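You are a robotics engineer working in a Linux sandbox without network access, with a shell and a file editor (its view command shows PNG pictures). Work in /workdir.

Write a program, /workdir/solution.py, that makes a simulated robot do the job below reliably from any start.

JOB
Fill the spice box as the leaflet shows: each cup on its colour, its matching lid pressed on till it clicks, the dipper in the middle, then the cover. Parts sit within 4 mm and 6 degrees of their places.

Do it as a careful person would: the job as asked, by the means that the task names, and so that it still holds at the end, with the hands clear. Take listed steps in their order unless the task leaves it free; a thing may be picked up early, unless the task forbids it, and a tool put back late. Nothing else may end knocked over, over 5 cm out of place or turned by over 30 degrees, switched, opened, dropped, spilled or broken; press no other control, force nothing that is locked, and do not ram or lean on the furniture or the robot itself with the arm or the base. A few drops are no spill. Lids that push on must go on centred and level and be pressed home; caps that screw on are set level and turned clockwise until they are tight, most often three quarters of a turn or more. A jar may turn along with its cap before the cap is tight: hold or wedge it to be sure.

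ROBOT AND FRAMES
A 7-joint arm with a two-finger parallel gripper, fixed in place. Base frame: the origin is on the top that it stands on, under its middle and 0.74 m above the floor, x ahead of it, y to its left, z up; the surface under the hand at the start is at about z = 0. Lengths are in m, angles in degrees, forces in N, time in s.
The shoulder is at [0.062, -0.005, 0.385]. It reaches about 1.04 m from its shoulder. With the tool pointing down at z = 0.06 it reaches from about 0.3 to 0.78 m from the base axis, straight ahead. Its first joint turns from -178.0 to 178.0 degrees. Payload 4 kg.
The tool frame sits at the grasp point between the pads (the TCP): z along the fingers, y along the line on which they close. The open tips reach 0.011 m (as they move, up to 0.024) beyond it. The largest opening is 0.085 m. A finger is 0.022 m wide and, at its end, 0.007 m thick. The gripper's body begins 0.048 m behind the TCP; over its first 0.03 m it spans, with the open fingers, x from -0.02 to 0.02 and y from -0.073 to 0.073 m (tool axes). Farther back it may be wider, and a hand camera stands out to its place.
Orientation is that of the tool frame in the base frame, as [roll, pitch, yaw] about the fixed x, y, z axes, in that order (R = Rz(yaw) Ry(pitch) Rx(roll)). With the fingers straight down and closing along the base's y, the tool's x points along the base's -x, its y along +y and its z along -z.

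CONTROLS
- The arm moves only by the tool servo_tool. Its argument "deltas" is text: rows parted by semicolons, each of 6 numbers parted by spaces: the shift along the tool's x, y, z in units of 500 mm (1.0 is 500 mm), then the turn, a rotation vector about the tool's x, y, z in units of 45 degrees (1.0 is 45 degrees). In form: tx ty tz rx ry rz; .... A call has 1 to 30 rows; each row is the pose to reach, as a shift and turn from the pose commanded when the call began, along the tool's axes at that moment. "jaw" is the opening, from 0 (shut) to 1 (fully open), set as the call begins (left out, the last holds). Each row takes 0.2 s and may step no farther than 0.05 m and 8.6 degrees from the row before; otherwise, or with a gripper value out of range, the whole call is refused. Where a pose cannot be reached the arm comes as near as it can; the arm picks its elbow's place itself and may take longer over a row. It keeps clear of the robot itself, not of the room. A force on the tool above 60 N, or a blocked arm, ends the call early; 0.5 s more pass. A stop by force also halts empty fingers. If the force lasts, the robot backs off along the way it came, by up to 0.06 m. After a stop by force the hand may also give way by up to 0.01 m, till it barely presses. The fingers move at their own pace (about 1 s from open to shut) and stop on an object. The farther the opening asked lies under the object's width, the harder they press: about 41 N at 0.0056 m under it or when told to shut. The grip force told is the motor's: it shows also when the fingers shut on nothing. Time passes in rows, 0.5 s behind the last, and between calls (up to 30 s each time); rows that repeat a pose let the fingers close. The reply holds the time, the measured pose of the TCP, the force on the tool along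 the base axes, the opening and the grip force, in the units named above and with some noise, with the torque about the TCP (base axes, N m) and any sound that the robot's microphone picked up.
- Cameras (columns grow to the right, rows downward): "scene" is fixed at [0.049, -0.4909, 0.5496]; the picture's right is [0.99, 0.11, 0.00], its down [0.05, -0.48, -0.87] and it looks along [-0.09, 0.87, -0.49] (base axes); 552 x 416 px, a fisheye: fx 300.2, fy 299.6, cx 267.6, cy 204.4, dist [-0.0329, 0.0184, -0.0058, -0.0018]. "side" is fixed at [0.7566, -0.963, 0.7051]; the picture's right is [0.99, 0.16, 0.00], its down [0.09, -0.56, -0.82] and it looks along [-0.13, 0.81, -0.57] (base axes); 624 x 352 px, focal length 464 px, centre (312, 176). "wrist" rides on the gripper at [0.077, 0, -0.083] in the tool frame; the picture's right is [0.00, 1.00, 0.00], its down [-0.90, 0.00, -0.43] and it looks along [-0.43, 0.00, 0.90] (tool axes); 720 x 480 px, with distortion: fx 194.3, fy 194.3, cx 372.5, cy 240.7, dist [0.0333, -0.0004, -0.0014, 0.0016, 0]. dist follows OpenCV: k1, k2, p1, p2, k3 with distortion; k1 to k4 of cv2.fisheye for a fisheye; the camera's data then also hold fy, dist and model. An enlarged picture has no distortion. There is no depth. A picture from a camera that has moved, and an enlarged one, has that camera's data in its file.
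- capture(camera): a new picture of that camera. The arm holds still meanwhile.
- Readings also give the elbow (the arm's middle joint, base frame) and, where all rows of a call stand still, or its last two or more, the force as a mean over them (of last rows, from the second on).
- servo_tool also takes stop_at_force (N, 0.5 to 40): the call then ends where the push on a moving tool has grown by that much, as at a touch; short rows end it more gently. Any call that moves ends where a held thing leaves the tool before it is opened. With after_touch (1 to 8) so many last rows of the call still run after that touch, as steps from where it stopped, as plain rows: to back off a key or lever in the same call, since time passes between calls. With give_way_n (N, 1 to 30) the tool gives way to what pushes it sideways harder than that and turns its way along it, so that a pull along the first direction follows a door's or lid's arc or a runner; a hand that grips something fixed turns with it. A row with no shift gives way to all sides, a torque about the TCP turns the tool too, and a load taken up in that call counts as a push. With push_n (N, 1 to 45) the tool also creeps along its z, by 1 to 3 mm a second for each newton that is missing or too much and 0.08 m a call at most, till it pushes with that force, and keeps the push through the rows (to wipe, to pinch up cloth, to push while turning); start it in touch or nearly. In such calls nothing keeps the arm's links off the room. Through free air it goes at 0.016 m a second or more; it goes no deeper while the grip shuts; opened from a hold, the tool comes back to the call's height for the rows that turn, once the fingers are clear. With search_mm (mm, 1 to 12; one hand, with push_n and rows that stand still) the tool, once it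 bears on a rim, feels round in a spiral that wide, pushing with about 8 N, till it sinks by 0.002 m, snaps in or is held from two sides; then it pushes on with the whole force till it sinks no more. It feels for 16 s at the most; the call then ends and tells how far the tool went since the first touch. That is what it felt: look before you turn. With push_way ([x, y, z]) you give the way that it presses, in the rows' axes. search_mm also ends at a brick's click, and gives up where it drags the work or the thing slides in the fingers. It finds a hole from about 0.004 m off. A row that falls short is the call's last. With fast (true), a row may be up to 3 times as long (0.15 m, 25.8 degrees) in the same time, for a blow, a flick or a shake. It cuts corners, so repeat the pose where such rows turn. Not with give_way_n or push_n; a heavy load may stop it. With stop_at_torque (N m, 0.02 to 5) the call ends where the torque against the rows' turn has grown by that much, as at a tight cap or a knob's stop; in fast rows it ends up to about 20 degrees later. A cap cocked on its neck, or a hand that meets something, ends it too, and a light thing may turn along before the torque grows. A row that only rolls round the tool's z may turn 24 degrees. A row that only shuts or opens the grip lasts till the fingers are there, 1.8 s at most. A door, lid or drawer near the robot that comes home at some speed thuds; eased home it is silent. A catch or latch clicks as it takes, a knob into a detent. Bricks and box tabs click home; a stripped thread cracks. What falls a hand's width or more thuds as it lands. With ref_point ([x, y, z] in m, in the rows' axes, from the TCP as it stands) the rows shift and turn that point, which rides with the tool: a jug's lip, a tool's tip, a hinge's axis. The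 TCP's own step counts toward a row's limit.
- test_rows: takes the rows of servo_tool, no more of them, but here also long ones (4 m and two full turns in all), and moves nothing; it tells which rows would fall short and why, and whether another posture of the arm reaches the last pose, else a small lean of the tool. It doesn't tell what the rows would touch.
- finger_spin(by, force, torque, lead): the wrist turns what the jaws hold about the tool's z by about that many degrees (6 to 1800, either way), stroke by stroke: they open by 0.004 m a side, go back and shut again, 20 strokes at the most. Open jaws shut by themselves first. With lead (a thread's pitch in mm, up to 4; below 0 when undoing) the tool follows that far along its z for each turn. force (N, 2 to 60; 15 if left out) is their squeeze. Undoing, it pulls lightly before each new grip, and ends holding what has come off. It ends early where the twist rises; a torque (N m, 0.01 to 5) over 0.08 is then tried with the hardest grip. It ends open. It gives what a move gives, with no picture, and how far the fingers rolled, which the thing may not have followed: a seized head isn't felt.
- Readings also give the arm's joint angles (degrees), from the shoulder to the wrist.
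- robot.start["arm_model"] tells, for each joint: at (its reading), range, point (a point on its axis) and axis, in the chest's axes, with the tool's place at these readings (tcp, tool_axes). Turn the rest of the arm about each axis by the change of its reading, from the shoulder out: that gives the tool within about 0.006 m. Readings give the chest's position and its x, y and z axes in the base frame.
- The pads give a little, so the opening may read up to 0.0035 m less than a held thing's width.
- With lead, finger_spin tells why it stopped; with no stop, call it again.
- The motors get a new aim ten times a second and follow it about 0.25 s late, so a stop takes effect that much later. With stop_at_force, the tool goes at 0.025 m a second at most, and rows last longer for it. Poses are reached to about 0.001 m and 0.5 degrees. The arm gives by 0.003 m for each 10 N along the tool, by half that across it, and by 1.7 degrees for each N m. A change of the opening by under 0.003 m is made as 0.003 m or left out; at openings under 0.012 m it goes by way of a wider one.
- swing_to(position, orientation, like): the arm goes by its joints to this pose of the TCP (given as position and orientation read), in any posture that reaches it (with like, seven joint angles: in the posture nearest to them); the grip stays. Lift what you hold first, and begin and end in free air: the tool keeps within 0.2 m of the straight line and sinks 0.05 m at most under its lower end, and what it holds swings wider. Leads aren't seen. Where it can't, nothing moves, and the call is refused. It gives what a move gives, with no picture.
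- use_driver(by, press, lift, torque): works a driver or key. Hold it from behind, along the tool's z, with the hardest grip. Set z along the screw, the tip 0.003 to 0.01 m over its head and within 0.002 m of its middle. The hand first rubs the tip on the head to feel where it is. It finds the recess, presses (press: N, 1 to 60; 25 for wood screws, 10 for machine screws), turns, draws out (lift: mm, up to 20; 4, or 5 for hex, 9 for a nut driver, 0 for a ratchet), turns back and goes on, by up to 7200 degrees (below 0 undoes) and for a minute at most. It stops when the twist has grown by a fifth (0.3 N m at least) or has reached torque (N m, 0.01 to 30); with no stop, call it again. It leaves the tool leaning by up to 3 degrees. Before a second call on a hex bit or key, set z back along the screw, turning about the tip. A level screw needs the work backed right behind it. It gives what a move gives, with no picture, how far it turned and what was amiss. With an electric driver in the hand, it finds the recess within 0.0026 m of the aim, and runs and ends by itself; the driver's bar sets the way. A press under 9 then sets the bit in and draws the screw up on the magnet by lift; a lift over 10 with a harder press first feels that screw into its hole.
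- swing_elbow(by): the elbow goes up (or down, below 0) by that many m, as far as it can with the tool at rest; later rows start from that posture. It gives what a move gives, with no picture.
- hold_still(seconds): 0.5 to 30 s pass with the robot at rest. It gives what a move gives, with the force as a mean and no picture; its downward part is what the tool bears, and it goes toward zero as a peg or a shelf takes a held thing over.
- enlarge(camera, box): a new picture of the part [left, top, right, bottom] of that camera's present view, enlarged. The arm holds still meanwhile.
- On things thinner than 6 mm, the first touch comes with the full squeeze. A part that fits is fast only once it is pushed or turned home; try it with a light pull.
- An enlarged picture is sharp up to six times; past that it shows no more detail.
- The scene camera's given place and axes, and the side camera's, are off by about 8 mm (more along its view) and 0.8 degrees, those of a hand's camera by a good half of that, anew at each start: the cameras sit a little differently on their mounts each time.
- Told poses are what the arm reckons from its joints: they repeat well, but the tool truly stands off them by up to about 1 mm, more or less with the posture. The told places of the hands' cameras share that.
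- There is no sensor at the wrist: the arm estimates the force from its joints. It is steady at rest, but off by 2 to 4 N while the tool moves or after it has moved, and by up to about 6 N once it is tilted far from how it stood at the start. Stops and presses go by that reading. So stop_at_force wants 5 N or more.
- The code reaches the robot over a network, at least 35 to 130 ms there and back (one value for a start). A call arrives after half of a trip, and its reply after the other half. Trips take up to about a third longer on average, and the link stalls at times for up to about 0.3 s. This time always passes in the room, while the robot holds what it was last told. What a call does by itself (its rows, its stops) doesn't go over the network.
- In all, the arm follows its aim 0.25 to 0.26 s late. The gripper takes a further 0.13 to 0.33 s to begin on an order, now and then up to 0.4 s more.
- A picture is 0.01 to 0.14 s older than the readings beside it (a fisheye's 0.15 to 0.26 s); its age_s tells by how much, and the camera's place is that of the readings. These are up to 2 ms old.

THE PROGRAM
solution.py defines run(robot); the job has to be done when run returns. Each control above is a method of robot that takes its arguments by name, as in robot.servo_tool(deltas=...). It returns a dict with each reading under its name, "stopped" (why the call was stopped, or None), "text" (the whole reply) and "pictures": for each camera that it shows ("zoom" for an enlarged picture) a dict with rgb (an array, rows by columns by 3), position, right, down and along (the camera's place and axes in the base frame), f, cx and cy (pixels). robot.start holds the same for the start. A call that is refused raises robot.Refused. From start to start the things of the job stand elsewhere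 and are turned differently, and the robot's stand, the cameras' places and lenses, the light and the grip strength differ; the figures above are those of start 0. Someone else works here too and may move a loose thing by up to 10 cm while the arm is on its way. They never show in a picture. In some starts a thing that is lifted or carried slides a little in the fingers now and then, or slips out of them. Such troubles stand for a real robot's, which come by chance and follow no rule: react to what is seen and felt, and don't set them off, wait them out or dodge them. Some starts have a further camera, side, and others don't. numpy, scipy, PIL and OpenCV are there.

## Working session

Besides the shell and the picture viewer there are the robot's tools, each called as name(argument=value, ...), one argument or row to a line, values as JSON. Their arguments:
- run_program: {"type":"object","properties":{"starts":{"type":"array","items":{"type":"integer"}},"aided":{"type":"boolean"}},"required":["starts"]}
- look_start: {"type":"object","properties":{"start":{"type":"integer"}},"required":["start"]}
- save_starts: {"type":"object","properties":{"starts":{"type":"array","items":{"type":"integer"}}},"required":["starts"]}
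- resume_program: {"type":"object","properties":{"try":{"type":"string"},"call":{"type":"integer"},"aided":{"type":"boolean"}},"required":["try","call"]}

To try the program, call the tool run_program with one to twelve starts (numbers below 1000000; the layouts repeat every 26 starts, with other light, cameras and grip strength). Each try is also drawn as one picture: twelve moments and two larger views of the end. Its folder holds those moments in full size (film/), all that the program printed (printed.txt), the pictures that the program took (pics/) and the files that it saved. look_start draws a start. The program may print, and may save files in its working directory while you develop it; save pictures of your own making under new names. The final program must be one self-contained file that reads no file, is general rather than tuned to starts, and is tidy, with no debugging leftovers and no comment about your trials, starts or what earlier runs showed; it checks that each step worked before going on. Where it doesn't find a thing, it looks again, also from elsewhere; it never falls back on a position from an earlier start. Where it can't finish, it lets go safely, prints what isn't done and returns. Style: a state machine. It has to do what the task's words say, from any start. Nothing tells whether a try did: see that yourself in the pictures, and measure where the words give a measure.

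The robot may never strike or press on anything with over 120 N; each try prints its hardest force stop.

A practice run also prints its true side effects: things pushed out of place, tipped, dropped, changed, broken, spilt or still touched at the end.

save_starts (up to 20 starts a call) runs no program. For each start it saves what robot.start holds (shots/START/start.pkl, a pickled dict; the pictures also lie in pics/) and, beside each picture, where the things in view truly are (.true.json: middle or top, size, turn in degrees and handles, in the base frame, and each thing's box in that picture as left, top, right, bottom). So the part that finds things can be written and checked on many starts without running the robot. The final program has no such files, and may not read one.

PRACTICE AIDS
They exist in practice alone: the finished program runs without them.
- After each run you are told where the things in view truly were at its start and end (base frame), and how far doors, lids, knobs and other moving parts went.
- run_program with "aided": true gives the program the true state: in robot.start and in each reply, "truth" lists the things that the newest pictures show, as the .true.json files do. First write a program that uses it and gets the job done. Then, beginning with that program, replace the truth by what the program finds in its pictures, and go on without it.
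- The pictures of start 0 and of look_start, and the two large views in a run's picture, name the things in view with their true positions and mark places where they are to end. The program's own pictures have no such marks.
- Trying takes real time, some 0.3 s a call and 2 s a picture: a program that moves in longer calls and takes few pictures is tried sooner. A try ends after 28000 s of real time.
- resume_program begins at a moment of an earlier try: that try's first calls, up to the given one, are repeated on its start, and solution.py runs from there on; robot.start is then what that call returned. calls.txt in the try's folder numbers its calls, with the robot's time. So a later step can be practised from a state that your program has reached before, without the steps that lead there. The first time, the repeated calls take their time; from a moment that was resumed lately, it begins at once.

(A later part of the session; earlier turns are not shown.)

```bash
cd /workdir && ls && wc -l src/*.py && cat build.sh && ls runs 2>/dev/null | tail
```

```text
__pycache__
build.sh
cal.pkl
core.py
data
dev.py
ed.py
geo0.py
lay.py
lay.txt
lay2.py
lib0.py
m1.py
m2.py
m3.py
m4.npy
mont.py
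pics
runs
shots
solution.py
src
start0
t1.py
t10.py
t11.py
t12.py
t13.py
t14.py
t15.py
t16.py
t17.py
t18.py
t2.py
t3.py
t4.py
t5.py
t6.py
t7.py
t8.py
t9.py
v
  130 src/a_base.py
  152 src/b_arm.py
  139 src/c_eye.py
  222 src/d_shape.py
  185 src/e_room.py
  301 src/f_find.py
  127 src/g_plan.py
  346 src/h_job.py
   33 src/z_collect.py
   83 src/z_dev.py
 1718 total
#!/bin/sh
cd /workdir; cat src/[a-h]_*.py > solution.py; [ "$1" = final ] || cat src/z_dev.py >> solution.py; python3 -m pyflakes solution.py 2>/dev/null; python3 -c "import solution"
009_start6
009_start9
010_start4
010_start9
011_start0
011_start13
011_start41
011_start53
011_start6
011_start9
```

```bash
cd /workdir && cat src/a_base.py src/b_arm.py src/c_eye.py
```

```text
"""Fill the spice box: five cups, five lids, the dipper and the cover, in that order.

All that is known of the room comes from the hand camera. Each thing is found by fitting a model
of its edges to enlarged pictures, and is measured anew before it is gripped, while it is held and
after it is let go. A state machine (class Job) takes the steps one by one and checks each.

Lengths are in m and angles in degrees unless said otherwise. A pose is a 4 x 4 matrix. A thing's
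own frame has its origin in the middle of its foot and its z along its axis.
"""
import itertools
from contextlib import suppress
from dataclasses import dataclass
from functools import cached_property

import cv2
import numpy as np
from scipy.ndimage import maximum_filter
from scipy.optimize import least_squares, linear_sum_assignment
from scipy.spatial.transform import Rotation

UP = np.array([0.0, 0.0, 1.0])


# ---------------------------------------------------------------------------------------------
# Poses
# ---------------------------------------------------------------------------------------------

def norm(v, keepdims=False):
    return np.sqrt(np.sum(np.square(v), axis=-1, keepdims=keepdims))


def unit(v):
    return v / np.maximum(norm(v, keepdims=True), 1e-12)


def wrap(angle):
    return (angle + 180.0) % 360.0 - 180.0


def heading(angle):
    """The level unit vector(s) at this bearing."""
    angle = np.radians(angle)
    return np.stack([np.cos(angle), np.sin(angle), np.zeros_like(angle)], axis=-1)


def bearing(v):
    return np.degrees(np.arctan2(v[..., 1], v[..., 0]))


def angle_between(a, b):
    return np.degrees(np.arccos(np.clip(np.sum(unit(a) * unit(b), axis=-1), -1.0, 1.0)))


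def frame(origin=(0.0, 0.0, 0.0), axes=np.eye(3)):
    """The pose(s) with this origin and these axes (as columns)."""
    origin = np.asarray(origin, float)
    pose = np.zeros(np.broadcast_shapes(origin.shape[:-1], axes.shape[:-2]) + (4, 4))
    pose[..., :3, :3], pose[..., :3, 3], pose[..., 3, 3] = axes, origin, 1.0
    return pose


def turn(vector):
    """The pose(s) turned by this rotation vector, in degrees."""
    vector = np.array(vector, float)
    axes = Rotation.from_rotvec(vector.reshape(-1, 3), degrees=True).as_matrix()
    return frame(axes=axes.reshape(vector.shape[:-1] + (3, 3)))


def spin(angle):
    return turn(np.multiply.outer(angle, UP))


def pitch(angle):
    return turn(np.multiply.outer(angle, [0.0, 1.0, 0.0]))


def turn_of(pose):
    """The rotation vector of a pose, in degrees."""
    return Rotation.from_matrix(pose[..., :3, :3]).as_rotvec(degrees=True)


def origin(pose):
    return pose[..., :3, 3]


def axis(pose):
    return pose[..., :3, 2]


def tilt(pose):
    return angle_between(axis(pose), UP)


def inverse(pose):
    return np.linalg.inv(pose)


def shifted(pose, by):
    return frame(origin(pose) + by, pose[..., :3, :3])


def raised(pose, by):
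    return shifted(pose, np.multiply.outer(by, UP))


def carry(pose, points):
    """Points given in the frame of the pose(s), in the frame that the pose is given in."""
    return points @ np.swapaxes(pose[..., :3, :3], -1, -2) + origin(pose)[..., None, :]


def swing(start, end):
    """The rotation vector that takes one direction to another by the shortest way."""
    return unit(np.cross(start, end)) * angle_between(start, end)[..., None]


def twinned(pose, like):
    """The pose of a round thing, spun about its axis so as to lie nearest to another."""
    return frame(origin(pose), (turn(swing(axis(like), axis(pose))) @ like)[:3, :3])


def grid(*ranges):
    return np.array(list(itertools.product(*ranges)), float)


def around(reach, step):
    """Even steps from -reach to reach, zero among them."""
    count = int(round(reach / step))
    return np.arange(-count, count + 1) * step


# ---------------------------------------------------------------------------------------------
# The arm and the hand
# ---------------------------------------------------------------------------------------------

SHOULDER = np.array([0.06, 0.0, 0.385])
UPPER_ARM, FOREARM, HAND_LENGTH = 0.421, 0.314, 0.31
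WRIST_SPAN = (0.252, 0.724)       # from the shoulder to the wrist, a little inside the joints' ranges
MAX_TWIST, MAX_BEND = 160.0, 112.0
FULL_OPENING = 0.085
FINGERS_DOWN = turn([180.0, 0.0, 0.0])


def hand_pose(position, yaw, lean=0.0):
    """The tool with its camera toward yaw and its fingers leaning that way by lean."""
    return shifted(spin(yaw) @ FINGERS_DOWN @ pitch(lean), position)


def wrist_of(tool):
    return origin(tool) - HAND_LENGTH * axis(tool) - SHOULDER


def yaw_and_lean(tool):
    """Split the tool's attitude into a yaw and a lean (a rotation vector in the yawed frame)."""
    lean = swing(-UP, axis(tool))
    yaw = bearing((turn(-lean) @ tool)[..., :3, 0])
    return yaw, np.einsum('...ij,...j->...i', spin(-yaw)[..., :3, :3], lean)


def twist_of(tool):
    """How far the camera's side of the hand is turned from facing away from the robot."""
    return wrap(yaw_and_lean(tool)[0] - bearing(wrist_of(tool)))


def arm_slack(tool):
    """By how much the arm reaches the pose(s), in m; 1 degree counts as 2 mm. Below 0 it doesn't."""
    wrist = wrist_of(tool)
    span = norm(wrist)
    at_wrist = np.arccos(np.clip((FOREARM ** 2 + span ** 2 - UPPER_ARM ** 2) / (2 * FOREARM * span), -1, 1))
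    slope = np.arcsin(wrist[..., 2] / span) - at_wrist
    forearm = heading(bearing(wrist)) * np.cos(slope)[..., None] + np.multiply.outer(np.sin(slope), UP)
    return np.minimum.reduce([span - WRIST_SPAN[0], WRIST_SPAN[1] - span,
                              0.002 * (MAX_BEND - angle_between(forearm, axis(tool)))])


def fingertip(opening):
    """How far the tips reach beyond the TCP: they swing on links as the jaws close."""
    return np.sqrt(0.0572 ** 2 - (opening / 2 - 0.005) ** 2) - 0.0325


def hand_blocks(opening):
    """The fingers and the palm as convex blocks in the tool frame: (half width, outline in y, z)."""
    pad, tip = opening / 2, fingertip(opening)
    finger = [(0.011, [(pad, tip), (pad + 0.007, tip), (pad + 0.007, tip - 0.038), (pad, tip - 0.038)]),
              (0.008, [(pad + 0.007, tip - 0.008), (pad + 0.012, tip - 0.018), (pad + 0.016, tip - 0.04),
                       (pad + 0.007, tip - 0.04)]),
              (0.0195, [(pad + 0.002, tip - 0.046), (pad + 0.016, tip - 0.043), (pad + 0.03, tip - 0.054),
                        (0.052 + pad / 2, -0.062), (0.04, -0.1), (0.006, -0.07)])]
    blocks = [(half, np.array(outline) * [side, 1]) for half, outline in finger for side in (-1, 1)]
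    return blocks + [(0.03, np.array([(-0.035, -0.06), (0.035, -0.06), (0.035, -0.07), (-0.035, -0.07)]))]


def hand_points(opening):
    """Points on the skin of the hand, its cameras and the wrist, in the tool frame."""
    points = []
    for half, outline in hand_blocks(opening):
        for a, b in zip(outline, np.roll(outline, -1, axis=0)):
            edge = np.linspace(a, b, 1 + int(norm(b - a) / 0.012), endpoint=False)
            points += [(x, y, z) for y, z in edge for x in (-half, 0.0, half)]
    points += list(grid([0.055, 0.08, 0.105], [-0.03, 0.0, 0.03], [-0.07, -0.12]))
    points += list(grid([0.085], [-0.05, 0.0, 0.05], [-0.15, -0.2]))
    points += [0.048 * heading(a) - z * UP for a in range(0, 360, 45) for z in (0.1, 0.16, 0.23, 0.31)]
    return np.array(points)


class Trouble(Exception):
    """A step did not work."""


class Arm:
    """Moves the tool through poses in the base frame and keeps the latest readings."""

    STEP, TURN, ROWS = 0.045, 8.0, 20

    def __init__(self, robot):
        self.robot, self.reply, self.heard = robot, robot.start, ''
        self.aim = self.pose

    @property
    def pose(self):
        axes = Rotation.from_euler('xyz', self.reply['orientation'], degrees=True).as_matrix()
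        return frame(self.reply['position'], axes)

    @property
    def opening(self):
        return self.reply['opening']

    @property
    def twist(self):
        """The twist of the hand; near half a turn, the wrist joints tell which way round it got there."""
        twist, joints = twist_of(self.aim), self.reply['joint angles']
        if abs(twist) > 135 and twist * (joints[6] + joints[4] * np.cos(np.radians(joints[5]))) < 0:
            twist -= np.sign(twist) * 360
        return twist

    def _send(self, poses, **options):
        steps = inverse(self.aim) @ np.array(poses)
        rows = np.hstack([origin(steps) / 0.5, turn_of(steps) / 45.0])
        deltas = '; '.join(' '.join(f'{value:.6f}' for value in row) for row in rows)
        self.reply = self.robot.servo_tool(deltas=deltas, **options)
        self.heard += ' '.join(line for line in self.reply['text'].splitlines() if line.startswith('heard'))
        self.aim = self.pose if self.reply['stopped'] else poses[-1]
        return not self.reply['stopped']

    def follow(self, path, step=STEP, opening=None, **options):
        """Go through these poses on straight lines, a step a row. False if the move was stopped."""
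        poses, last = [], self.aim
        for goal in path:
            way = inverse(last) @ goal
            count = int(max(norm(origin(way)) / step, norm(turn_of(way)) / self.TURN)) + 1
            poses += [last @ shifted(turn(part * turn_of(way)), part * origin(way))
                      for part in np.arange(1, count + 1) / count]
            last = goal
        poses.append(last)
        if opening is not None:
            options['jaw'] = float(min(opening / FULL_OPENING, 1.0))
        calls = np.array_split(np.array(poses), (len(poses) - 1) // self.ROWS + 1)
        return all(self._send(rows, **options) for rows in calls)

    def go(self, *path, step=STEP, opening=None):
        """Move through free air."""
        if not self.follow(path, step, opening):
            raise Trouble(f'the arm was stopped on its way ({self.reply["stopped"]})')
        miss = inverse(self.aim) @ self.pose
        if norm(origin(miss)) > 0.004 or norm(turn_of(miss)) > 2.0:
            self.aim = self.pose
            raise Trouble('the arm fell short of its goal')
        self.aim = self.aim @ shifted(turn(turn_of(miss) / 3), origin(miss) / 3)

    def feel(self, goal, force, step=0.002):
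        """Move slowly toward the goal. True if the push grew by that force on the way."""
        return not self.follow([goal], step, stop_at_force=force)

    def feel_round(self, force, reach):
        """Bear down with that force, and feel round in a spiral for a way to sink."""
        self._send([self.aim] * 2, push_n=force, search_mm=1000 * reach, push_way=list(-self.aim[2, :3]))
        self.aim = self.pose

    def jaws(self, opening):
        """Drive the fingers to this opening and wait till they rest."""
        self._send([self.aim], jaw=float(np.clip(opening / FULL_OPENING, 0.0, 1.0)))


# ---------------------------------------------------------------------------------------------
# The hand camera
# ---------------------------------------------------------------------------------------------

def camera_pose(picture):
    axes = np.column_stack([picture['right'], picture['down'], picture['along']])
    return frame(picture['position'], Rotation.from_matrix(axes).as_matrix())


def sample(image, pixels):
    """The image's values at these pixels (an array of any shape, by 2); 0 outside it."""
    flat = np.ascontiguousarray(pixels, np.float32).reshape(-1, 2)
    padded = np.vstack([flat, np.zeros((1024 - len(flat) % 1024, 2), np.float32)]).reshape(-1, 1024, 2)
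    values = cv2.remap(image, padded, None, cv2.INTER_LINEAR, borderMode=cv2.BORDER_CONSTANT)
    return values.reshape((-1,) + image.shape[2:])[:len(flat)].reshape(pixels.shape[:-1] + image.shape[2:])


class Shot:
    """An enlarged picture, which has no distortion, and where it was taken from."""

    def __init__(self, eye, picture, opening, covers=()):
        self.eye, self.picture, self.opening, self.covers = eye, picture, opening, list(covers)
        self.rgb, self.told, self.f = picture['rgb'], camera_pose(picture), picture['f']
        self.centre = np.array([picture['cx'], picture['cy']])
        self._fields = {}

    def without(self, things):
        """The same picture, but for where these things cover it."""
        bodies = [carry(thing.pose, body) for thing in things for body in thing.shape.bodies]
        return Shot(self.eye, self.picture, self.opening, self.covers + bodies)

    @property
    def pose(self):
        return self.told @ self.eye.error

    @property
    def tool(self):
        return self.told @ inverse(self.eye.told_mount)

    def pixels(self, points, pose=None):
        pose = self.pose if pose is None else pose
        seen = (points - origin(pose)) @ pose[:3, :3]
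        return seen[..., :2] / np.maximum(seen[..., 2:], 1e-3) * self.f + self.centre

    def rays(self, pixels):
        flat = (np.asarray(pixels, float) - self.centre) / self.f
        return unit(np.concatenate([flat, np.ones_like(flat[..., :1])], axis=-1) @ self.pose[:3, :3].T)

    def scale(self, point):
        """Pixels a metre at this point."""
        return self.f / max((point - origin(self.pose)) @ axis(self.pose), 0.02)

    def frames(self, points):
        pixels = self.pixels(points)
        return np.all((pixels >= 0) & (pixels < self.rgb.shape[1::-1]), axis=-1)

    def shows(self, points):
        return self.frames(points) & (sample(self.clear, self.pixels(points)) > 0.99)

    @cached_property
    def clear(self):
        """1 where the picture is not covered by the hand or by other things."""
        mask = np.ones(self.rgb.shape[:2], np.uint8)
        blocks = hand_blocks(self.opening) + [(0.022, grid([-0.2, 0.2], [-0.04, -0.08]))]
        hand = [carry(self.tool, np.array([(x, y, z) for y, z in outline for x in (-half, half)]))
                for half, outline in blocks]
        for body in hand + self.covers:
            if np.all((body - origin(self.pose)) @ axis(self.pose) > 0.005):
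                cv2.fillConvexPoly(mask, cv2.convexHull(self.pixels(body).astype(np.int32)), 0)
        margin = int(self.f * (0.008 if self.eye.calibrated else 0.045))
        mask = cv2.erode(mask, np.ones((2 * margin + 1,) * 2, np.uint8))
        mask[:3], mask[-3:], mask[:, :3], mask[:, -3:] = 0, 0, 0, 0
        return mask.astype(np.float32)

    @cached_property
    def smooth(self):
        """The picture with its grain smoothed and its shadows brightened."""
        return cv2.GaussianBlur(np.sqrt(255.0 * (self.rgb.astype(np.float32) + 8.0)), (0, 0), 1.0)

    @cached_property
    def edges(self):
        """For each pixel, an edge's direction as a doubled angle (cos, sin), faded where it is faint."""
        dx, dy = (cv2.Sobel(self.smooth, cv2.CV_32F, *order, scale=1 / 8) for order in ((1, 0), (0, 1)))
        xx, yy, xy = (dx * dx).sum(-1), (dy * dy).sum(-1), (dx * dy).sum(-1)
        return np.dstack([xx - yy, 2 * xy]) * (self.clear / (xx + yy + self.faint ** 2))[..., None]

    @cached_property
    def faint(self):
        """The slope of colour, a pixel, from which on an edge counts."""
        slope = norm(np.diff(self.smooth[::4], axis=1))
        return float(1.2 + 2.0 * np.median(slope))

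    @cached_property
    def brightness(self):
        return np.percentile(self.rgb[::4, ::4].max(-1), 70)

    def tints(self, points):
        """The colours at these points: red and blue against green, and brightness, all as logarithms."""
        red, green, blue = np.moveaxis(np.log(sample(self.rgb, self.pixels(points)) + 10.0), -1, 0)
        bright = np.maximum(np.maximum(red, green), blue) - np.log(self.brightness + 10.0)
        return np.stack([red - green, blue - green, bright], axis=-1)

    def edge_field(self, blur):
        """The edges spread over about that many pixels."""
        level = int(round(np.log2(max(blur, 0.7)) * 2))
        if level not in self._fields:
            blur = 2 ** (level / 2)
            self._fields[level] = cv2.GaussianBlur(self.edges, (0, 0), blur) * float(np.hypot(1, blur / 1.6))
        return self._fields[level]


class Eye:
    """The hand camera; error is how it truly sits, from its told place."""

    def __init__(self, arm):
        self.arm, self.lens = arm, arm.robot.start['pictures']['wrist']
        self.told_mount = inverse(arm.pose) @ camera_pose(self.lens)
        self.error, self.calibrated = frame(), False

    @property
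    def mount(self):
        return self.told_mount @ self.error

    def enlarge(self, box):
        reply = self.arm.robot.enlarge(camera='wrist', box=[int(edge) for edge in box])
        return Shot(self, reply['pictures']['zoom'], self.arm.opening)

    def look(self, point, radius):
        """A picture that holds the ball of this radius round the point."""
        seen = carry(inverse(self.arm.pose @ self.mount), point + radius * np.vstack([np.eye(3), -np.eye(3)]))
        flat = seen[:, :2] / np.maximum(seen[:, 2:], 0.02)
        flat *= 1 + self.lens['dist'][0] * np.minimum(norm(flat, keepdims=True), 2.0) ** 2
        pixels = flat * self.lens['f'] + [self.lens['cx'], self.lens['cy']]
        size = np.array(self.lens['rgb'].shape[1::-1])
        half = np.minimum(max(0.55 * np.ptp(pixels, axis=0).max(), size[0] / 12) * np.array([1.0, 0.85]), size / 2)
        middle = np.clip((pixels.min(0) + pixels.max(0)) / 2, half, size - half)
        return self.enlarge([*(middle - half), *(middle + half)])
```

```bash
cd /workdir && cat src/d_shape.py src/e_room.py
```

```text
# ---------------------------------------------------------------------------------------------
# The things' shapes, and fitting them to pictures
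# ---------------------------------------------------------------------------------------------

BOARD_TOP, BOARD_HALF = 0.012, np.array([0.43, 0.14])
LEAFLET_FACE, LEAFLET_HALF = shifted(turn([60.0, 0.0, 0.0]), [0.0, -0.019, 0.134]), np.array([0.21, 0.15])
BOX_FLOOR, SEAT_CIRCLE = 0.012, 0.062
SEAT_BEARINGS = np.array([18.0, 90.0, 162.0, 234.0, 306.0])
LID_ON_CUP = 0.035                # the height of a clicked lid's foot above the cup's
HANDLE_OFFSET = 0.013             # the dipper's handle stands this far along its x
COLOUR_NAMES = ('yellow', 'red', 'white', 'green', 'black')     # in the order of the seats
CREASE, PAINT, OUTLINE, INSIDE = range(4)


def circle(radius, height, rule, count, faces=1.0, at=(0.0, 0.0)):
    """Edge points as rows: place, direction, the normals of the two faces that meet there, rule.

    The rule tells when the edge shows: a crease when either face does, paint when the wall does,
    an outline when only one face does, and an edge inside a cup when one can look in.
    """
    out = heading(np.arange(count) * 360.0 / count)
    return np.column_stack([radius * out + [*at, height], np.cross(UP, out), out,
                            np.tile(faces * UP, (count, 1)), np.full(count, rule)])


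def line(start, end, first, second, rule, count):
    places = np.linspace(start, end, count)
    rest = [*unit(np.subtract(end, start)), *first, *second, rule]
    return np.column_stack([places, np.tile(rest, (count, 1))])


def panel(pose, half_x, half_y):
    """The four edges of a rectangle round the origin of the pose."""
    corners = carry(pose, np.array([(1, 1, 0), (-1, 1, 0), (-1, -1, 0), (1, -1, 0)]) * [half_x, half_y, 0.0])
    return np.vstack([line(a, b, axis(pose), UP, PAINT, 45) for a, b in zip(corners, np.roll(corners, 1, 0))])


def ramp(value):
    return np.clip(value / 0.1, 0.0, 1.0)


@dataclass(eq=False)
class Shape:
    edges: np.ndarray
    walls: np.ndarray             # (radius, height) of points on the outline of its round walls
    solids: list                  # cylinders that fill it: (radius, foot, top, shift along x)
    hub: float                    # the height of its plainest circle
    radius: float                 # of a ball round the hub that holds it
    round: bool = True            # whether a turn about its axis leaves it the same
    paint: np.ndarray = None      # points that bear its colour, with their normals

    @cached_property
    def bodies(self):
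        """For each of its solids, points on the rims."""
        return [np.array([r * heading(a) + [x, 0.0, z] for z in (foot, top)
                          for a in np.arange(0, 360, 10 if r > 0.05 else 20)]) for r, foot, top, x in self.solids]

    @cached_property
    def skin(self):
        return np.vstack(self.bodies)

    def middle(self, pose):
        return origin(pose) + self.hub * axis(pose)

    def outline(self, poses, eye, thin=1):
        """The edge points, their directions and how well they show from the eye, in own frames."""
        eye = np.einsum('nji,nj->ni', poses[:, :3, :3], eye - origin(poses)).astype(np.float32)
        edges, walls = self.edges[::thin].astype(np.float32), self.walls[::thin].astype(np.float32)
        places, first, second, rule = edges[:, :3], edges[:, 6:9], edges[:, 9:12], edges[:, 12]
        away = norm(eye, keepdims=True)
        a = (eye @ first.T - np.sum(places * first, 1)) / away
        b = (eye @ second.T - np.sum(places * second, 1)) / away
        shows = np.select([rule == CREASE, rule == PAINT, rule == OUTLINE],
                          [ramp(np.maximum(a, b)), ramp(a - 0.05), ramp(0.12 - a * np.sign(b))],
                          ramp(0.05 - a) * ramp(b - 0.45))
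        aside = norm(eye[:, :2], keepdims=True)
        grazing = np.arccos(np.minimum(walls[:, 0] / np.maximum(aside, 1e-6), 1.0))
        angle = np.arctan2(eye[:, 1:2], eye[:, :1]) + grazing * walls[:, 2]
        sides = np.stack([walls[:, 0] * np.cos(angle), walls[:, 0] * np.sin(angle), walls[:, 1] + 0 * angle], -1)
        return (np.concatenate([np.broadcast_to(places, (len(eye),) + places.shape), sides], 1),
                np.vstack([edges[:, 3:6], np.tile(UP.astype(np.float32), (len(walls), 1))]),
                np.hstack([shows, ramp((aside - walls[:, 0]) / away - 0.25)]))

    def project(self, poses, shot, thin=1):
        """Its edge points in the picture: pixels, unit normals and weights."""
        camera = shot.pose
        places, directions, shows = self.outline(poses, origin(camera), thin)
        into = (inverse(camera) @ poses).astype(np.float32)
        seen, along = carry(into, places), directions @ np.swapaxes(into[:, :3, :3], 1, 2)
        flat = seen[..., :2] / np.maximum(seen[..., 2:], 1e-3)
        along = along[..., :2] - flat * along[..., 2:]
        pixels = flat * shot.f + shot.centre.astype(np.float32)
        length = norm(along)
        normals = along[..., ::-1] * np.float32([1, -1]) / np.maximum(length, 1e-6)[..., None]
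        return pixels, normals, shows * np.minimum(length, 1.0)


def wall(foot, top, count):
    """A round wall between two (radius, height)."""
    return np.array([(*place, side) for side in (-1, 1) for place in np.linspace(foot, top, count)])


def handle_edges():
    edges = []
    for x in (-1, 1):
        depth = HANDLE_OFFSET + 0.0009 * x
        edges.append(line((depth, -0.003, 0.0597), (depth, 0.003, 0.0597), (x, 0, 0), UP, OUTLINE, 5))
        edges += [line((depth, 0.0038 * y, 0.022), (depth, 0.0038 * y, 0.057), (x, 0, 0), (0, y, 0), OUTLINE, 13)
                  for y in (-1, 1)]
    return edges


def disc(radius, height):
    """Points on a painted top, with their normals."""
    return np.array([[*(part * radius * heading(a) + height * UP), *UP] for part in (0.5, 1.0)
                     for a in range(0, 360, 30)])


CUP = Shape(np.vstack([circle(0.0246, 0.0417, CREASE, 72), circle(0.0243, 0.0317, INSIDE, 30),
                       circle(0.0252, 0.0277, PAINT, 48), circle(0.0252, 0.0148, PAINT, 48),
                       circle(0.025, 0.0008, CREASE, 30, -1)]),
            wall((0.025, 0.005), (0.025, 0.038), 9), [(0.025, 0.0, 0.042, 0.0)], hub=0.04, radius=0.045,
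            paint=np.vstack([disc(0.013, 0.0317), circle(0.025, 0.021, PAINT, 24)[:, [0, 1, 2, 6, 7, 8]]]))
LID = Shape(np.vstack([circle(0.0264, 0.0084, CREASE, 90), circle(0.0277, 0.0, CREASE, 30, -1),
                       circle(0.0078, 0.0236, OUTLINE, 36), circle(0.008, 0.0163, OUTLINE, 24, -1)]),
            wall((0.008, 0.018), (0.008, 0.022), 3), [(0.028, 0.0, 0.0095, 0.0), (0.008, 0.0095, 0.026, 0.0)],
            hub=0.009, radius=0.034, paint=disc(0.004, 0.026))
DIPPER = Shape(np.vstack([circle(0.014, 0.018, CREASE, 42), circle(0.0128, 0.018, CREASE, 21),
                          circle(0.0115, 0.002, INSIDE, 12), circle(0.0125, 0.0003, CREASE, 30, -1), *handle_edges()]),
               wall((0.0127, 0.002), (0.0138, 0.016), 6),
               [(0.014, 0.0, 0.018, 0.0), (0.004, 0.018, 0.06, HANDLE_OFFSET)], hub=0.009, radius=0.054, round=False)
COVER = Shape(np.vstack([circle(0.1069, 0.0688, OUTLINE, 120), circle(0.107, 0.0, PAINT, 60),
                         circle(0.0125, 0.0985, CREASE, 36), circle(0.013, 0.085, PAINT, 18)]),
              wall((0.107, 0.01), (0.107, 0.06), 6), [(0.108, 0.0, 0.072, 0.0), (0.013, 0.072, 0.099, 0.0)],
              hub=0.07, radius=0.125)
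BOX = Shape(np.vstack([circle(radius, 0.024, CREASE, 33, at=SEAT_CIRCLE * heading(b)[:2])
                       for b in SEAT_BEARINGS for radius in (0.0272, 0.0288)]
                      + [circle(0.0259, 0.0124, INSIDE, 24, at=SEAT_CIRCLE * heading(b)[:2]) for b in SEAT_BEARINGS]
                      + [circle(radius, 0.0208, CREASE, 21) for radius in (0.0162, 0.0181)]
                      + [circle(radius, 0.0223, CREASE, 39) for radius in (0.0978, 0.1002)]
                      + [circle(0.107, 0.0, PAINT, 60), circle(0.1068, 0.0115, OUTLINE, 90)]),
            np.zeros((0, 3)), [(0.107, 0.0, 0.024, 0.0)], hub=0.024, radius=0.11, round=False)
BOARD = Shape(panel(frame([0.0, 0.0, BOARD_TOP]), *BOARD_HALF), np.zeros((0, 3)), [], hub=BOARD_TOP, radius=0.45,
              round=False)
LEAFLET = Shape(panel(LEAFLET_FACE, *LEAFLET_HALF), np.zeros((0, 3)), [], hub=0.13, radius=0.26, round=False)


def match(shape, poses, shots, blur):
    """For each pose, how well the shape's edges lie on those of the pictures, give or take blur."""
    total, weight = np.zeros(len(poses)), np.zeros(len(poses))
    for shot in shots:
        edge_field = shot.edge_field(blur * shot.scale(shape.middle(poses).mean(0)))
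        for part in np.array_split(np.arange(len(poses)), len(poses) // 1500 + 1):
            pixels, normals, shows = shape.project(poses[part], shot, thin=3 if blur > 0.001 else 2)
            found, (x, y) = sample(edge_field, pixels), np.moveaxis(normals, -1, 0)
            total[part] += np.sum(shows * (found[..., 0] * (x * x - y * y) + found[..., 1] * 2 * x * y), 1)
            weight[part] += np.sum(shows * (0.3 + 0.7 * sample(shot.clear, pixels)), 1)
    return total / (weight + 5.0)


def nudged(shape, pose, steps):
    """The pose(s) shifted and turned about the shape's hub, by steps of six numbers in base axes."""
    axes = (turn(steps[..., 3:]) @ pose)[..., :3, :3]
    return frame(shape.middle(pose) + steps[..., :3] - shape.hub * axes[..., 2], axes)


def search(shape, seeds, shots, freedom, blur, keep=12):
    """Breed the best of the seeds toward a better match. Each row of freedom is one way to vary."""
    chance, poses = np.random.default_rng(0), seeds
    for fine in (1.0, 1.0, 0.7, 0.5, 0.35):
        best = poses[np.argsort(-match(shape, poses, shots, blur * fine))[:keep]]
        steps = chance.normal(size=(len(best), 25, len(freedom))) @ freedom * 0.7 * fine
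        poses = np.concatenate([best, nudged(shape, best[:, None], steps).reshape(-1, 4, 4)])
    return poses[np.argmax(match(shape, poses, shots, blur * 0.3))]


def find_edges(shape, pose, shot, reach):
    """Seek the picture's edge across each of the shape's, within reach: offsets, and their weights."""
    pixels, normals, shows = (part[0] for part in shape.project(pose[None], shot))
    reach = max(reach * shot.scale(shape.middle(pose)), 1.5)
    across = np.linspace(-reach, reach, 21)
    probes = pixels[:, None] + across[:, None] * normals[:, None]
    aside = normals[:, None, ::-1] * [1, -1]
    slope, wrong = (norm(sample(shot.smooth, probes + way) - sample(shot.smooth, probes - way)) / 2
                    for way in (normals[:, None], aside))
    peak = (slope[:, 1:-1] >= slope[:, :-2]) & (slope[:, 1:-1] > slope[:, 2:])
    merit = peak * (np.sqrt(slope) * np.exp(-(across / reach) ** 2))[:, 1:-1]
    rows, best = np.arange(len(pixels)), merit.argmax(1) + 1
    before, here, after = (slope[rows, best + step] for step in (-1, 0, 1))
    offset = across[best] + (across[1] - across[0]) * np.clip(
        (after - before) / np.maximum(4 * here - 2 * before - 2 * after, 1e-6), -0.5, 0.5)
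    sure = peak.any(1) * here ** 2 / (here ** 2 + 6 * wrong[rows, best] ** 2 + (0.6 * shot.faint) ** 2)
    return pixels + offset[:, None] * normals, normals, shows * (sample(shot.clear, pixels) > 0.99), sure


def refine(shape, pose, shots, freedom, reaches=(0.002, 0.0012, 0.0008, 0.0008)):
    """Draw the pose onto the pictures' edges. Gives the pose and the share of its edges borne out."""
    for reach in reaches:
        trials = nudged(shape, pose, np.vstack([np.zeros(6), 0.1 * freedom]))
        misses, slopes, weights, borne, shown = [], [], [], 0.0, 0.0
        for shot in shots:
            found, normals, shows, sure = find_edges(shape, pose, shot, reach)
            scale = shot.scale(shape.middle(pose))
            miss = np.sum((shape.project(trials, shot)[0] - found) * normals, -1) / (0.4 + 0.0002 * scale)
            misses, slopes = misses + [miss[0]], slopes + [(miss[1:] - miss[0]).T / 0.1]
            weights.append(shows * sure)
            borne, shown = borne + np.sum(shows * sure * np.exp(-(miss[0] / 2.5) ** 2)), shown + shows.sum()
        miss, slope, weight = np.hstack(misses), np.vstack(slopes), np.hstack(weights)
        step = np.zeros(len(freedom))
        for _ in range(6):
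            trust = slope.T * weight / (1 + (miss + slope @ step) ** 2)
            step = -np.linalg.solve(trust @ slope + np.eye(len(step)), trust @ miss)
        pose = nudged(shape, pose, step @ freedom)
    return pose, borne / (shown + 15.0)


def freedoms(shift=(1, 1, 1), turns=(1, 1, 1)):
    """Ways for a pose to vary, along and about the base axes, in steps of 2 mm and 5 degrees."""
    ways = np.diag([*np.multiply(shift, 0.002), *np.multiply(turns, 5.0)])
    return ways[ways.any(1)]


# ---------------------------------------------------------------------------------------------
# The room, and moving in it
# ---------------------------------------------------------------------------------------------

ROBOT_PLATE = (np.array([0.018, 0.04, 0.0]), np.array([0.11, 0.18, 0.1]))   # its middle and half sizes
WALL_BEHIND_BOARD = 0.35          # from the board's middle line
FAR = 0.05                        # gaps are not measured beyond this


@dataclass(eq=False)
class Thing:
    name: str
    shape: Shape
    colour: int = None
    pose: np.ndarray = None       # None while it isn't known where it is
    placed: bool = False
    tries: int = 0

    @property
    def middle(self):
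        return self.shape.middle(self.pose)

    @property
    def top(self):
        return carry(self.pose, self.shape.skin)[:, 2].max()


def beyond(*gaps):
    """The signed distance from a body, given the signed distances from its sides."""
    gaps = np.stack(gaps, axis=-1)
    return norm(np.maximum(gaps, 0.0)) + np.minimum(gaps.max(-1), 0.0)


def block_gap(points, middle, half):
    return beyond(*np.moveaxis(np.abs(points - middle) - half, -1, 0))


def cylinder_gap(points, radius, foot, top, shift):
    return beyond(np.hypot(points[..., 0] - shift, points[..., 1]) - radius,
                  np.abs(points[..., 2] - (foot + top) / 2) - (top - foot) / 2)


class Room:
    """What is known to stand where. The board's and the leaflet's y point away from the robot."""

    def __init__(self):
        self.board, self.leaflet = Thing('board', BOARD), Thing('leaflet', LEAFLET)
        self.box, self.cover = Thing('box', BOX), Thing('cover', COVER)
        self.cups = [Thing(f'{name} cup', CUP, colour) for colour, name in enumerate(COLOUR_NAMES)]
        self.lids = [Thing(f'{name} lid', LID, colour) for colour, name in enumerate(COLOUR_NAMES)]
        self.dipper = Thing('dipper', DIPPER)
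        self.parts = self.cups + self.lids + [self.dipper, self.cover]

    def known(self, but=None):
        return [thing for thing in [self.box] + self.parts if thing.pose is not None and thing is not but]

    def place_of(self, thing):
        """Where the leaflet wants the thing."""
        if thing.shape is LID:
            return raised(self.cups[thing.colour].pose, LID_ON_CUP)
        aside = SEAT_CIRCLE * heading(SEAT_BEARINGS[thing.colour]) if thing.shape is CUP else 0.0
        return self.box.pose @ frame(aside + BOX_FLOOR * UP)

    def move_box(self, pose):
        """Note the box's new pose; what is in it has gone along."""
        change = pose @ inverse(self.box.pose)
        for thing in [self.box] + [part for part in self.parts if part.placed]:
            thing.pose = change @ thing.pose

    def levels_at(self, point):
        """The heights that a thing about this point may stand on."""
        if norm((point - origin(self.box.pose))[:2]) < BOX.radius:
            return [BOARD_TOP + BOX_FLOOR]
        outside = np.max(np.abs(carry(inverse(self.board.pose), point[None])[0, :2]) - BOARD_HALF)
        return [level for level, likely in ((0.0, outside > 0.0), (BOARD_TOP, outside < 0.015)) if likely]

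    def carrying_height(self, thing):
        """How high the thing's foot has to be to pass over the parts."""
        tops = [other.top for other in self.known(but=thing) if other is not self.cover]
        return max(tops) + (0.04 if thing is self.cover else 0.018)

    def fixed_gap(self, points):
        """How far points are from the robot's own base, the leaflet and the wall."""
        gaps = [block_gap(points, *ROBOT_PLATE), cylinder_gap(points, 0.06, 0.0, 0.46, SHOULDER[0])]
        if self.board.pose is not None:
            gaps.append(WALL_BEHIND_BOARD - carry(inverse(self.board.pose), points)[:, 1])
        if self.leaflet.pose is not None:
            x, y, z = carry(inverse(self.leaflet.pose @ LEAFLET_FACE), points).T
            top = (LEAFLET_FACE @ [0.0, LEAFLET_HALF[1], 0.0, 1.0])[2]
            gaps.append(beyond(np.abs(x) - LEAFLET_HALF[0], z, points[:, 2] - top) - 0.006)
        return np.minimum.reduce(gaps)

    def gap(self, points, but=None):
        """How far points are from everything known, up to FAR."""
        flat = points.reshape(-1, 3)
        gap = np.minimum(np.minimum(self.fixed_gap(flat), flat[:, 2]), FAR)
        low = np.flatnonzero(flat[:, 2] < 0.12 + FAR)
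        if self.board.pose is not None:
            local = carry(inverse(self.board.pose), flat[low])
            gap[low] = np.minimum(gap[low], block_gap(local, 0.0, [*BOARD_HALF, BOARD_TOP]))
        for thing in self.known(but):
            near = low[norm(flat[low] - thing.middle) < thing.shape.radius + FAR]
            local = carry(inverse(thing.pose), flat[near])
            for solid in thing.shape.solids:
                gap[near] = np.minimum(gap[near], cylinder_gap(local, *solid))
        return gap.reshape(points.shape[:-1])

    def clearance(self, tools, points, but=None):
        """For each pose of the tool, the least gap of these points that ride with it."""
        return self.gap(carry(tools, points), but).min(-1)


def strain(tools):
    """A cost for poses that the arm holds with little to spare; endless where it can't."""
    slack, twist = arm_slack(tools), np.abs(twist_of(tools))
    cost = (twist / 110.0) ** 2 + (angle_between(axis(tools), -UP) / 22.0) ** 2 + 2 * np.exp(-slack / 0.012)
    return np.where((slack < 0) | (twist > MAX_TWIST), np.inf, cost)


def crowding(gap, least):
    """A cost for coming this close to something; endless under the least gap."""
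    return np.where(gap < least, np.inf, 3 * np.exp(-np.maximum(gap - least, 0.0) / 0.007))


def travel(start, tools):
    """A cost for the way from one pose to others."""
    return norm(origin(tools) - origin(start)) + np.abs(twist_of(tools) - twist_of(start)) / 250.0


def sweep(start, twist, goal, lift):
    """Poses that lead round the robot's base from start to goal, higher by lift on the way."""
    def coordinates(tool, twist):
        out = origin(tool) - SHOULDER
        twist += wrap(bearing(wrist_of(tool)) - bearing(out))
        return np.array([bearing(out), norm(out[:2]), tool[2, 3], twist, *yaw_and_lean(tool)[1]])

    a, b = coordinates(start, twist), coordinates(goal, twist_of(goal))
    change = b - a
    count = int(max((norm(origin(goal) - origin(start)) + 2 * lift) / 0.025, abs(change[0] + change[3]) / 7.0,
                    norm(change[4:]) / 7.0)) + 1
    part = np.arange(1, count + 1) / count
    way = a + np.outer(part, change)
    way[:, 2] += lift * np.minimum(1.0, 4 * np.minimum(part, 1 - part))
    places = heading(way[:, 0]) * way[:, 1:2] + np.outer(way[:, 2], UP) + SHOULDER * [1, 1, 0]
    path = shifted(spin(way[:, 0] + way[:, 3]) @ turn(way[:, 4:]) @ FINGERS_DOWN, places)
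    wrist = wrist_of(path)
    span = np.clip(norm(wrist), *WRIST_SPAN)
    reach = np.sqrt(np.maximum(span ** 2 - wrist[:, 2] ** 2, 0.2 ** 2)) - norm(wrist[:, :2])
    return shifted(path, heading(bearing(wrist)) * reach[:, None])


def route(room, start, twist, goal, points, but=None):
    """The lowest sweep that keeps these points clear, and else the clearest."""
    enough = min(0.02, *room.clearance(np.array([start, goal]), points, but)) - 0.002
    paths = []
    for lift in (0.0, 0.03, 0.06, 0.1, 0.15):
        path = sweep(start, twist, goal, lift)
        paths.append((room.clearance(path, points, but).min(), lift, path))
        if paths[-1][0] >= enough:
            return path
    gap, _, path = max(paths)
    if gap < min(enough, 0.004):
        raise Trouble('there is no clear way')
    return path


def viewpoint(room, eye, start, point, distance, seen_from=(), along=None):
    """A pose from which the camera looks down on the point (or along this way), unlike those it was seen from."""
    twist, lean = grid(around(150, 15), np.arange(-20, 56, 6)).T
    tools = hand_pose(np.zeros(3), bearing(point - SHOULDER) + twist, lean)
    sight = tools[:, :3, :3] @ unit(axis(eye.mount) + UP)
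    tools = shifted(tools, point - distance * sight - tools[:, :3, :3] @ origin(eye.mount))
    cost = strain(tools) + travel(start, tools)
    cost += (angle_between(sight, -UP) / 25.0 if along is None else angle_between(sight, along) / 7.0) ** 2
    for other in seen_from:
        cost += 4 * np.exp(-(angle_between(sight, point - origin(other @ eye.mount)) / 15.0) ** 2)
        cost += 3 * np.exp(-(norm(turn_of(inverse(other) @ tools)) / 60.0) ** 2)
    cost += crowding(room.clearance(tools, hand_points(FULL_OPENING)), 0.025)
    line_of_sight = point - sight[:, None] * np.linspace(0.08, distance, 8)[:, None]
    cost += crowding(room.gap(line_of_sight).min(-1), -0.02)
    if np.isinf(cost.min()):
        raise Trouble('there is no place to look from')
    return tools[np.argmin(cost)]
```

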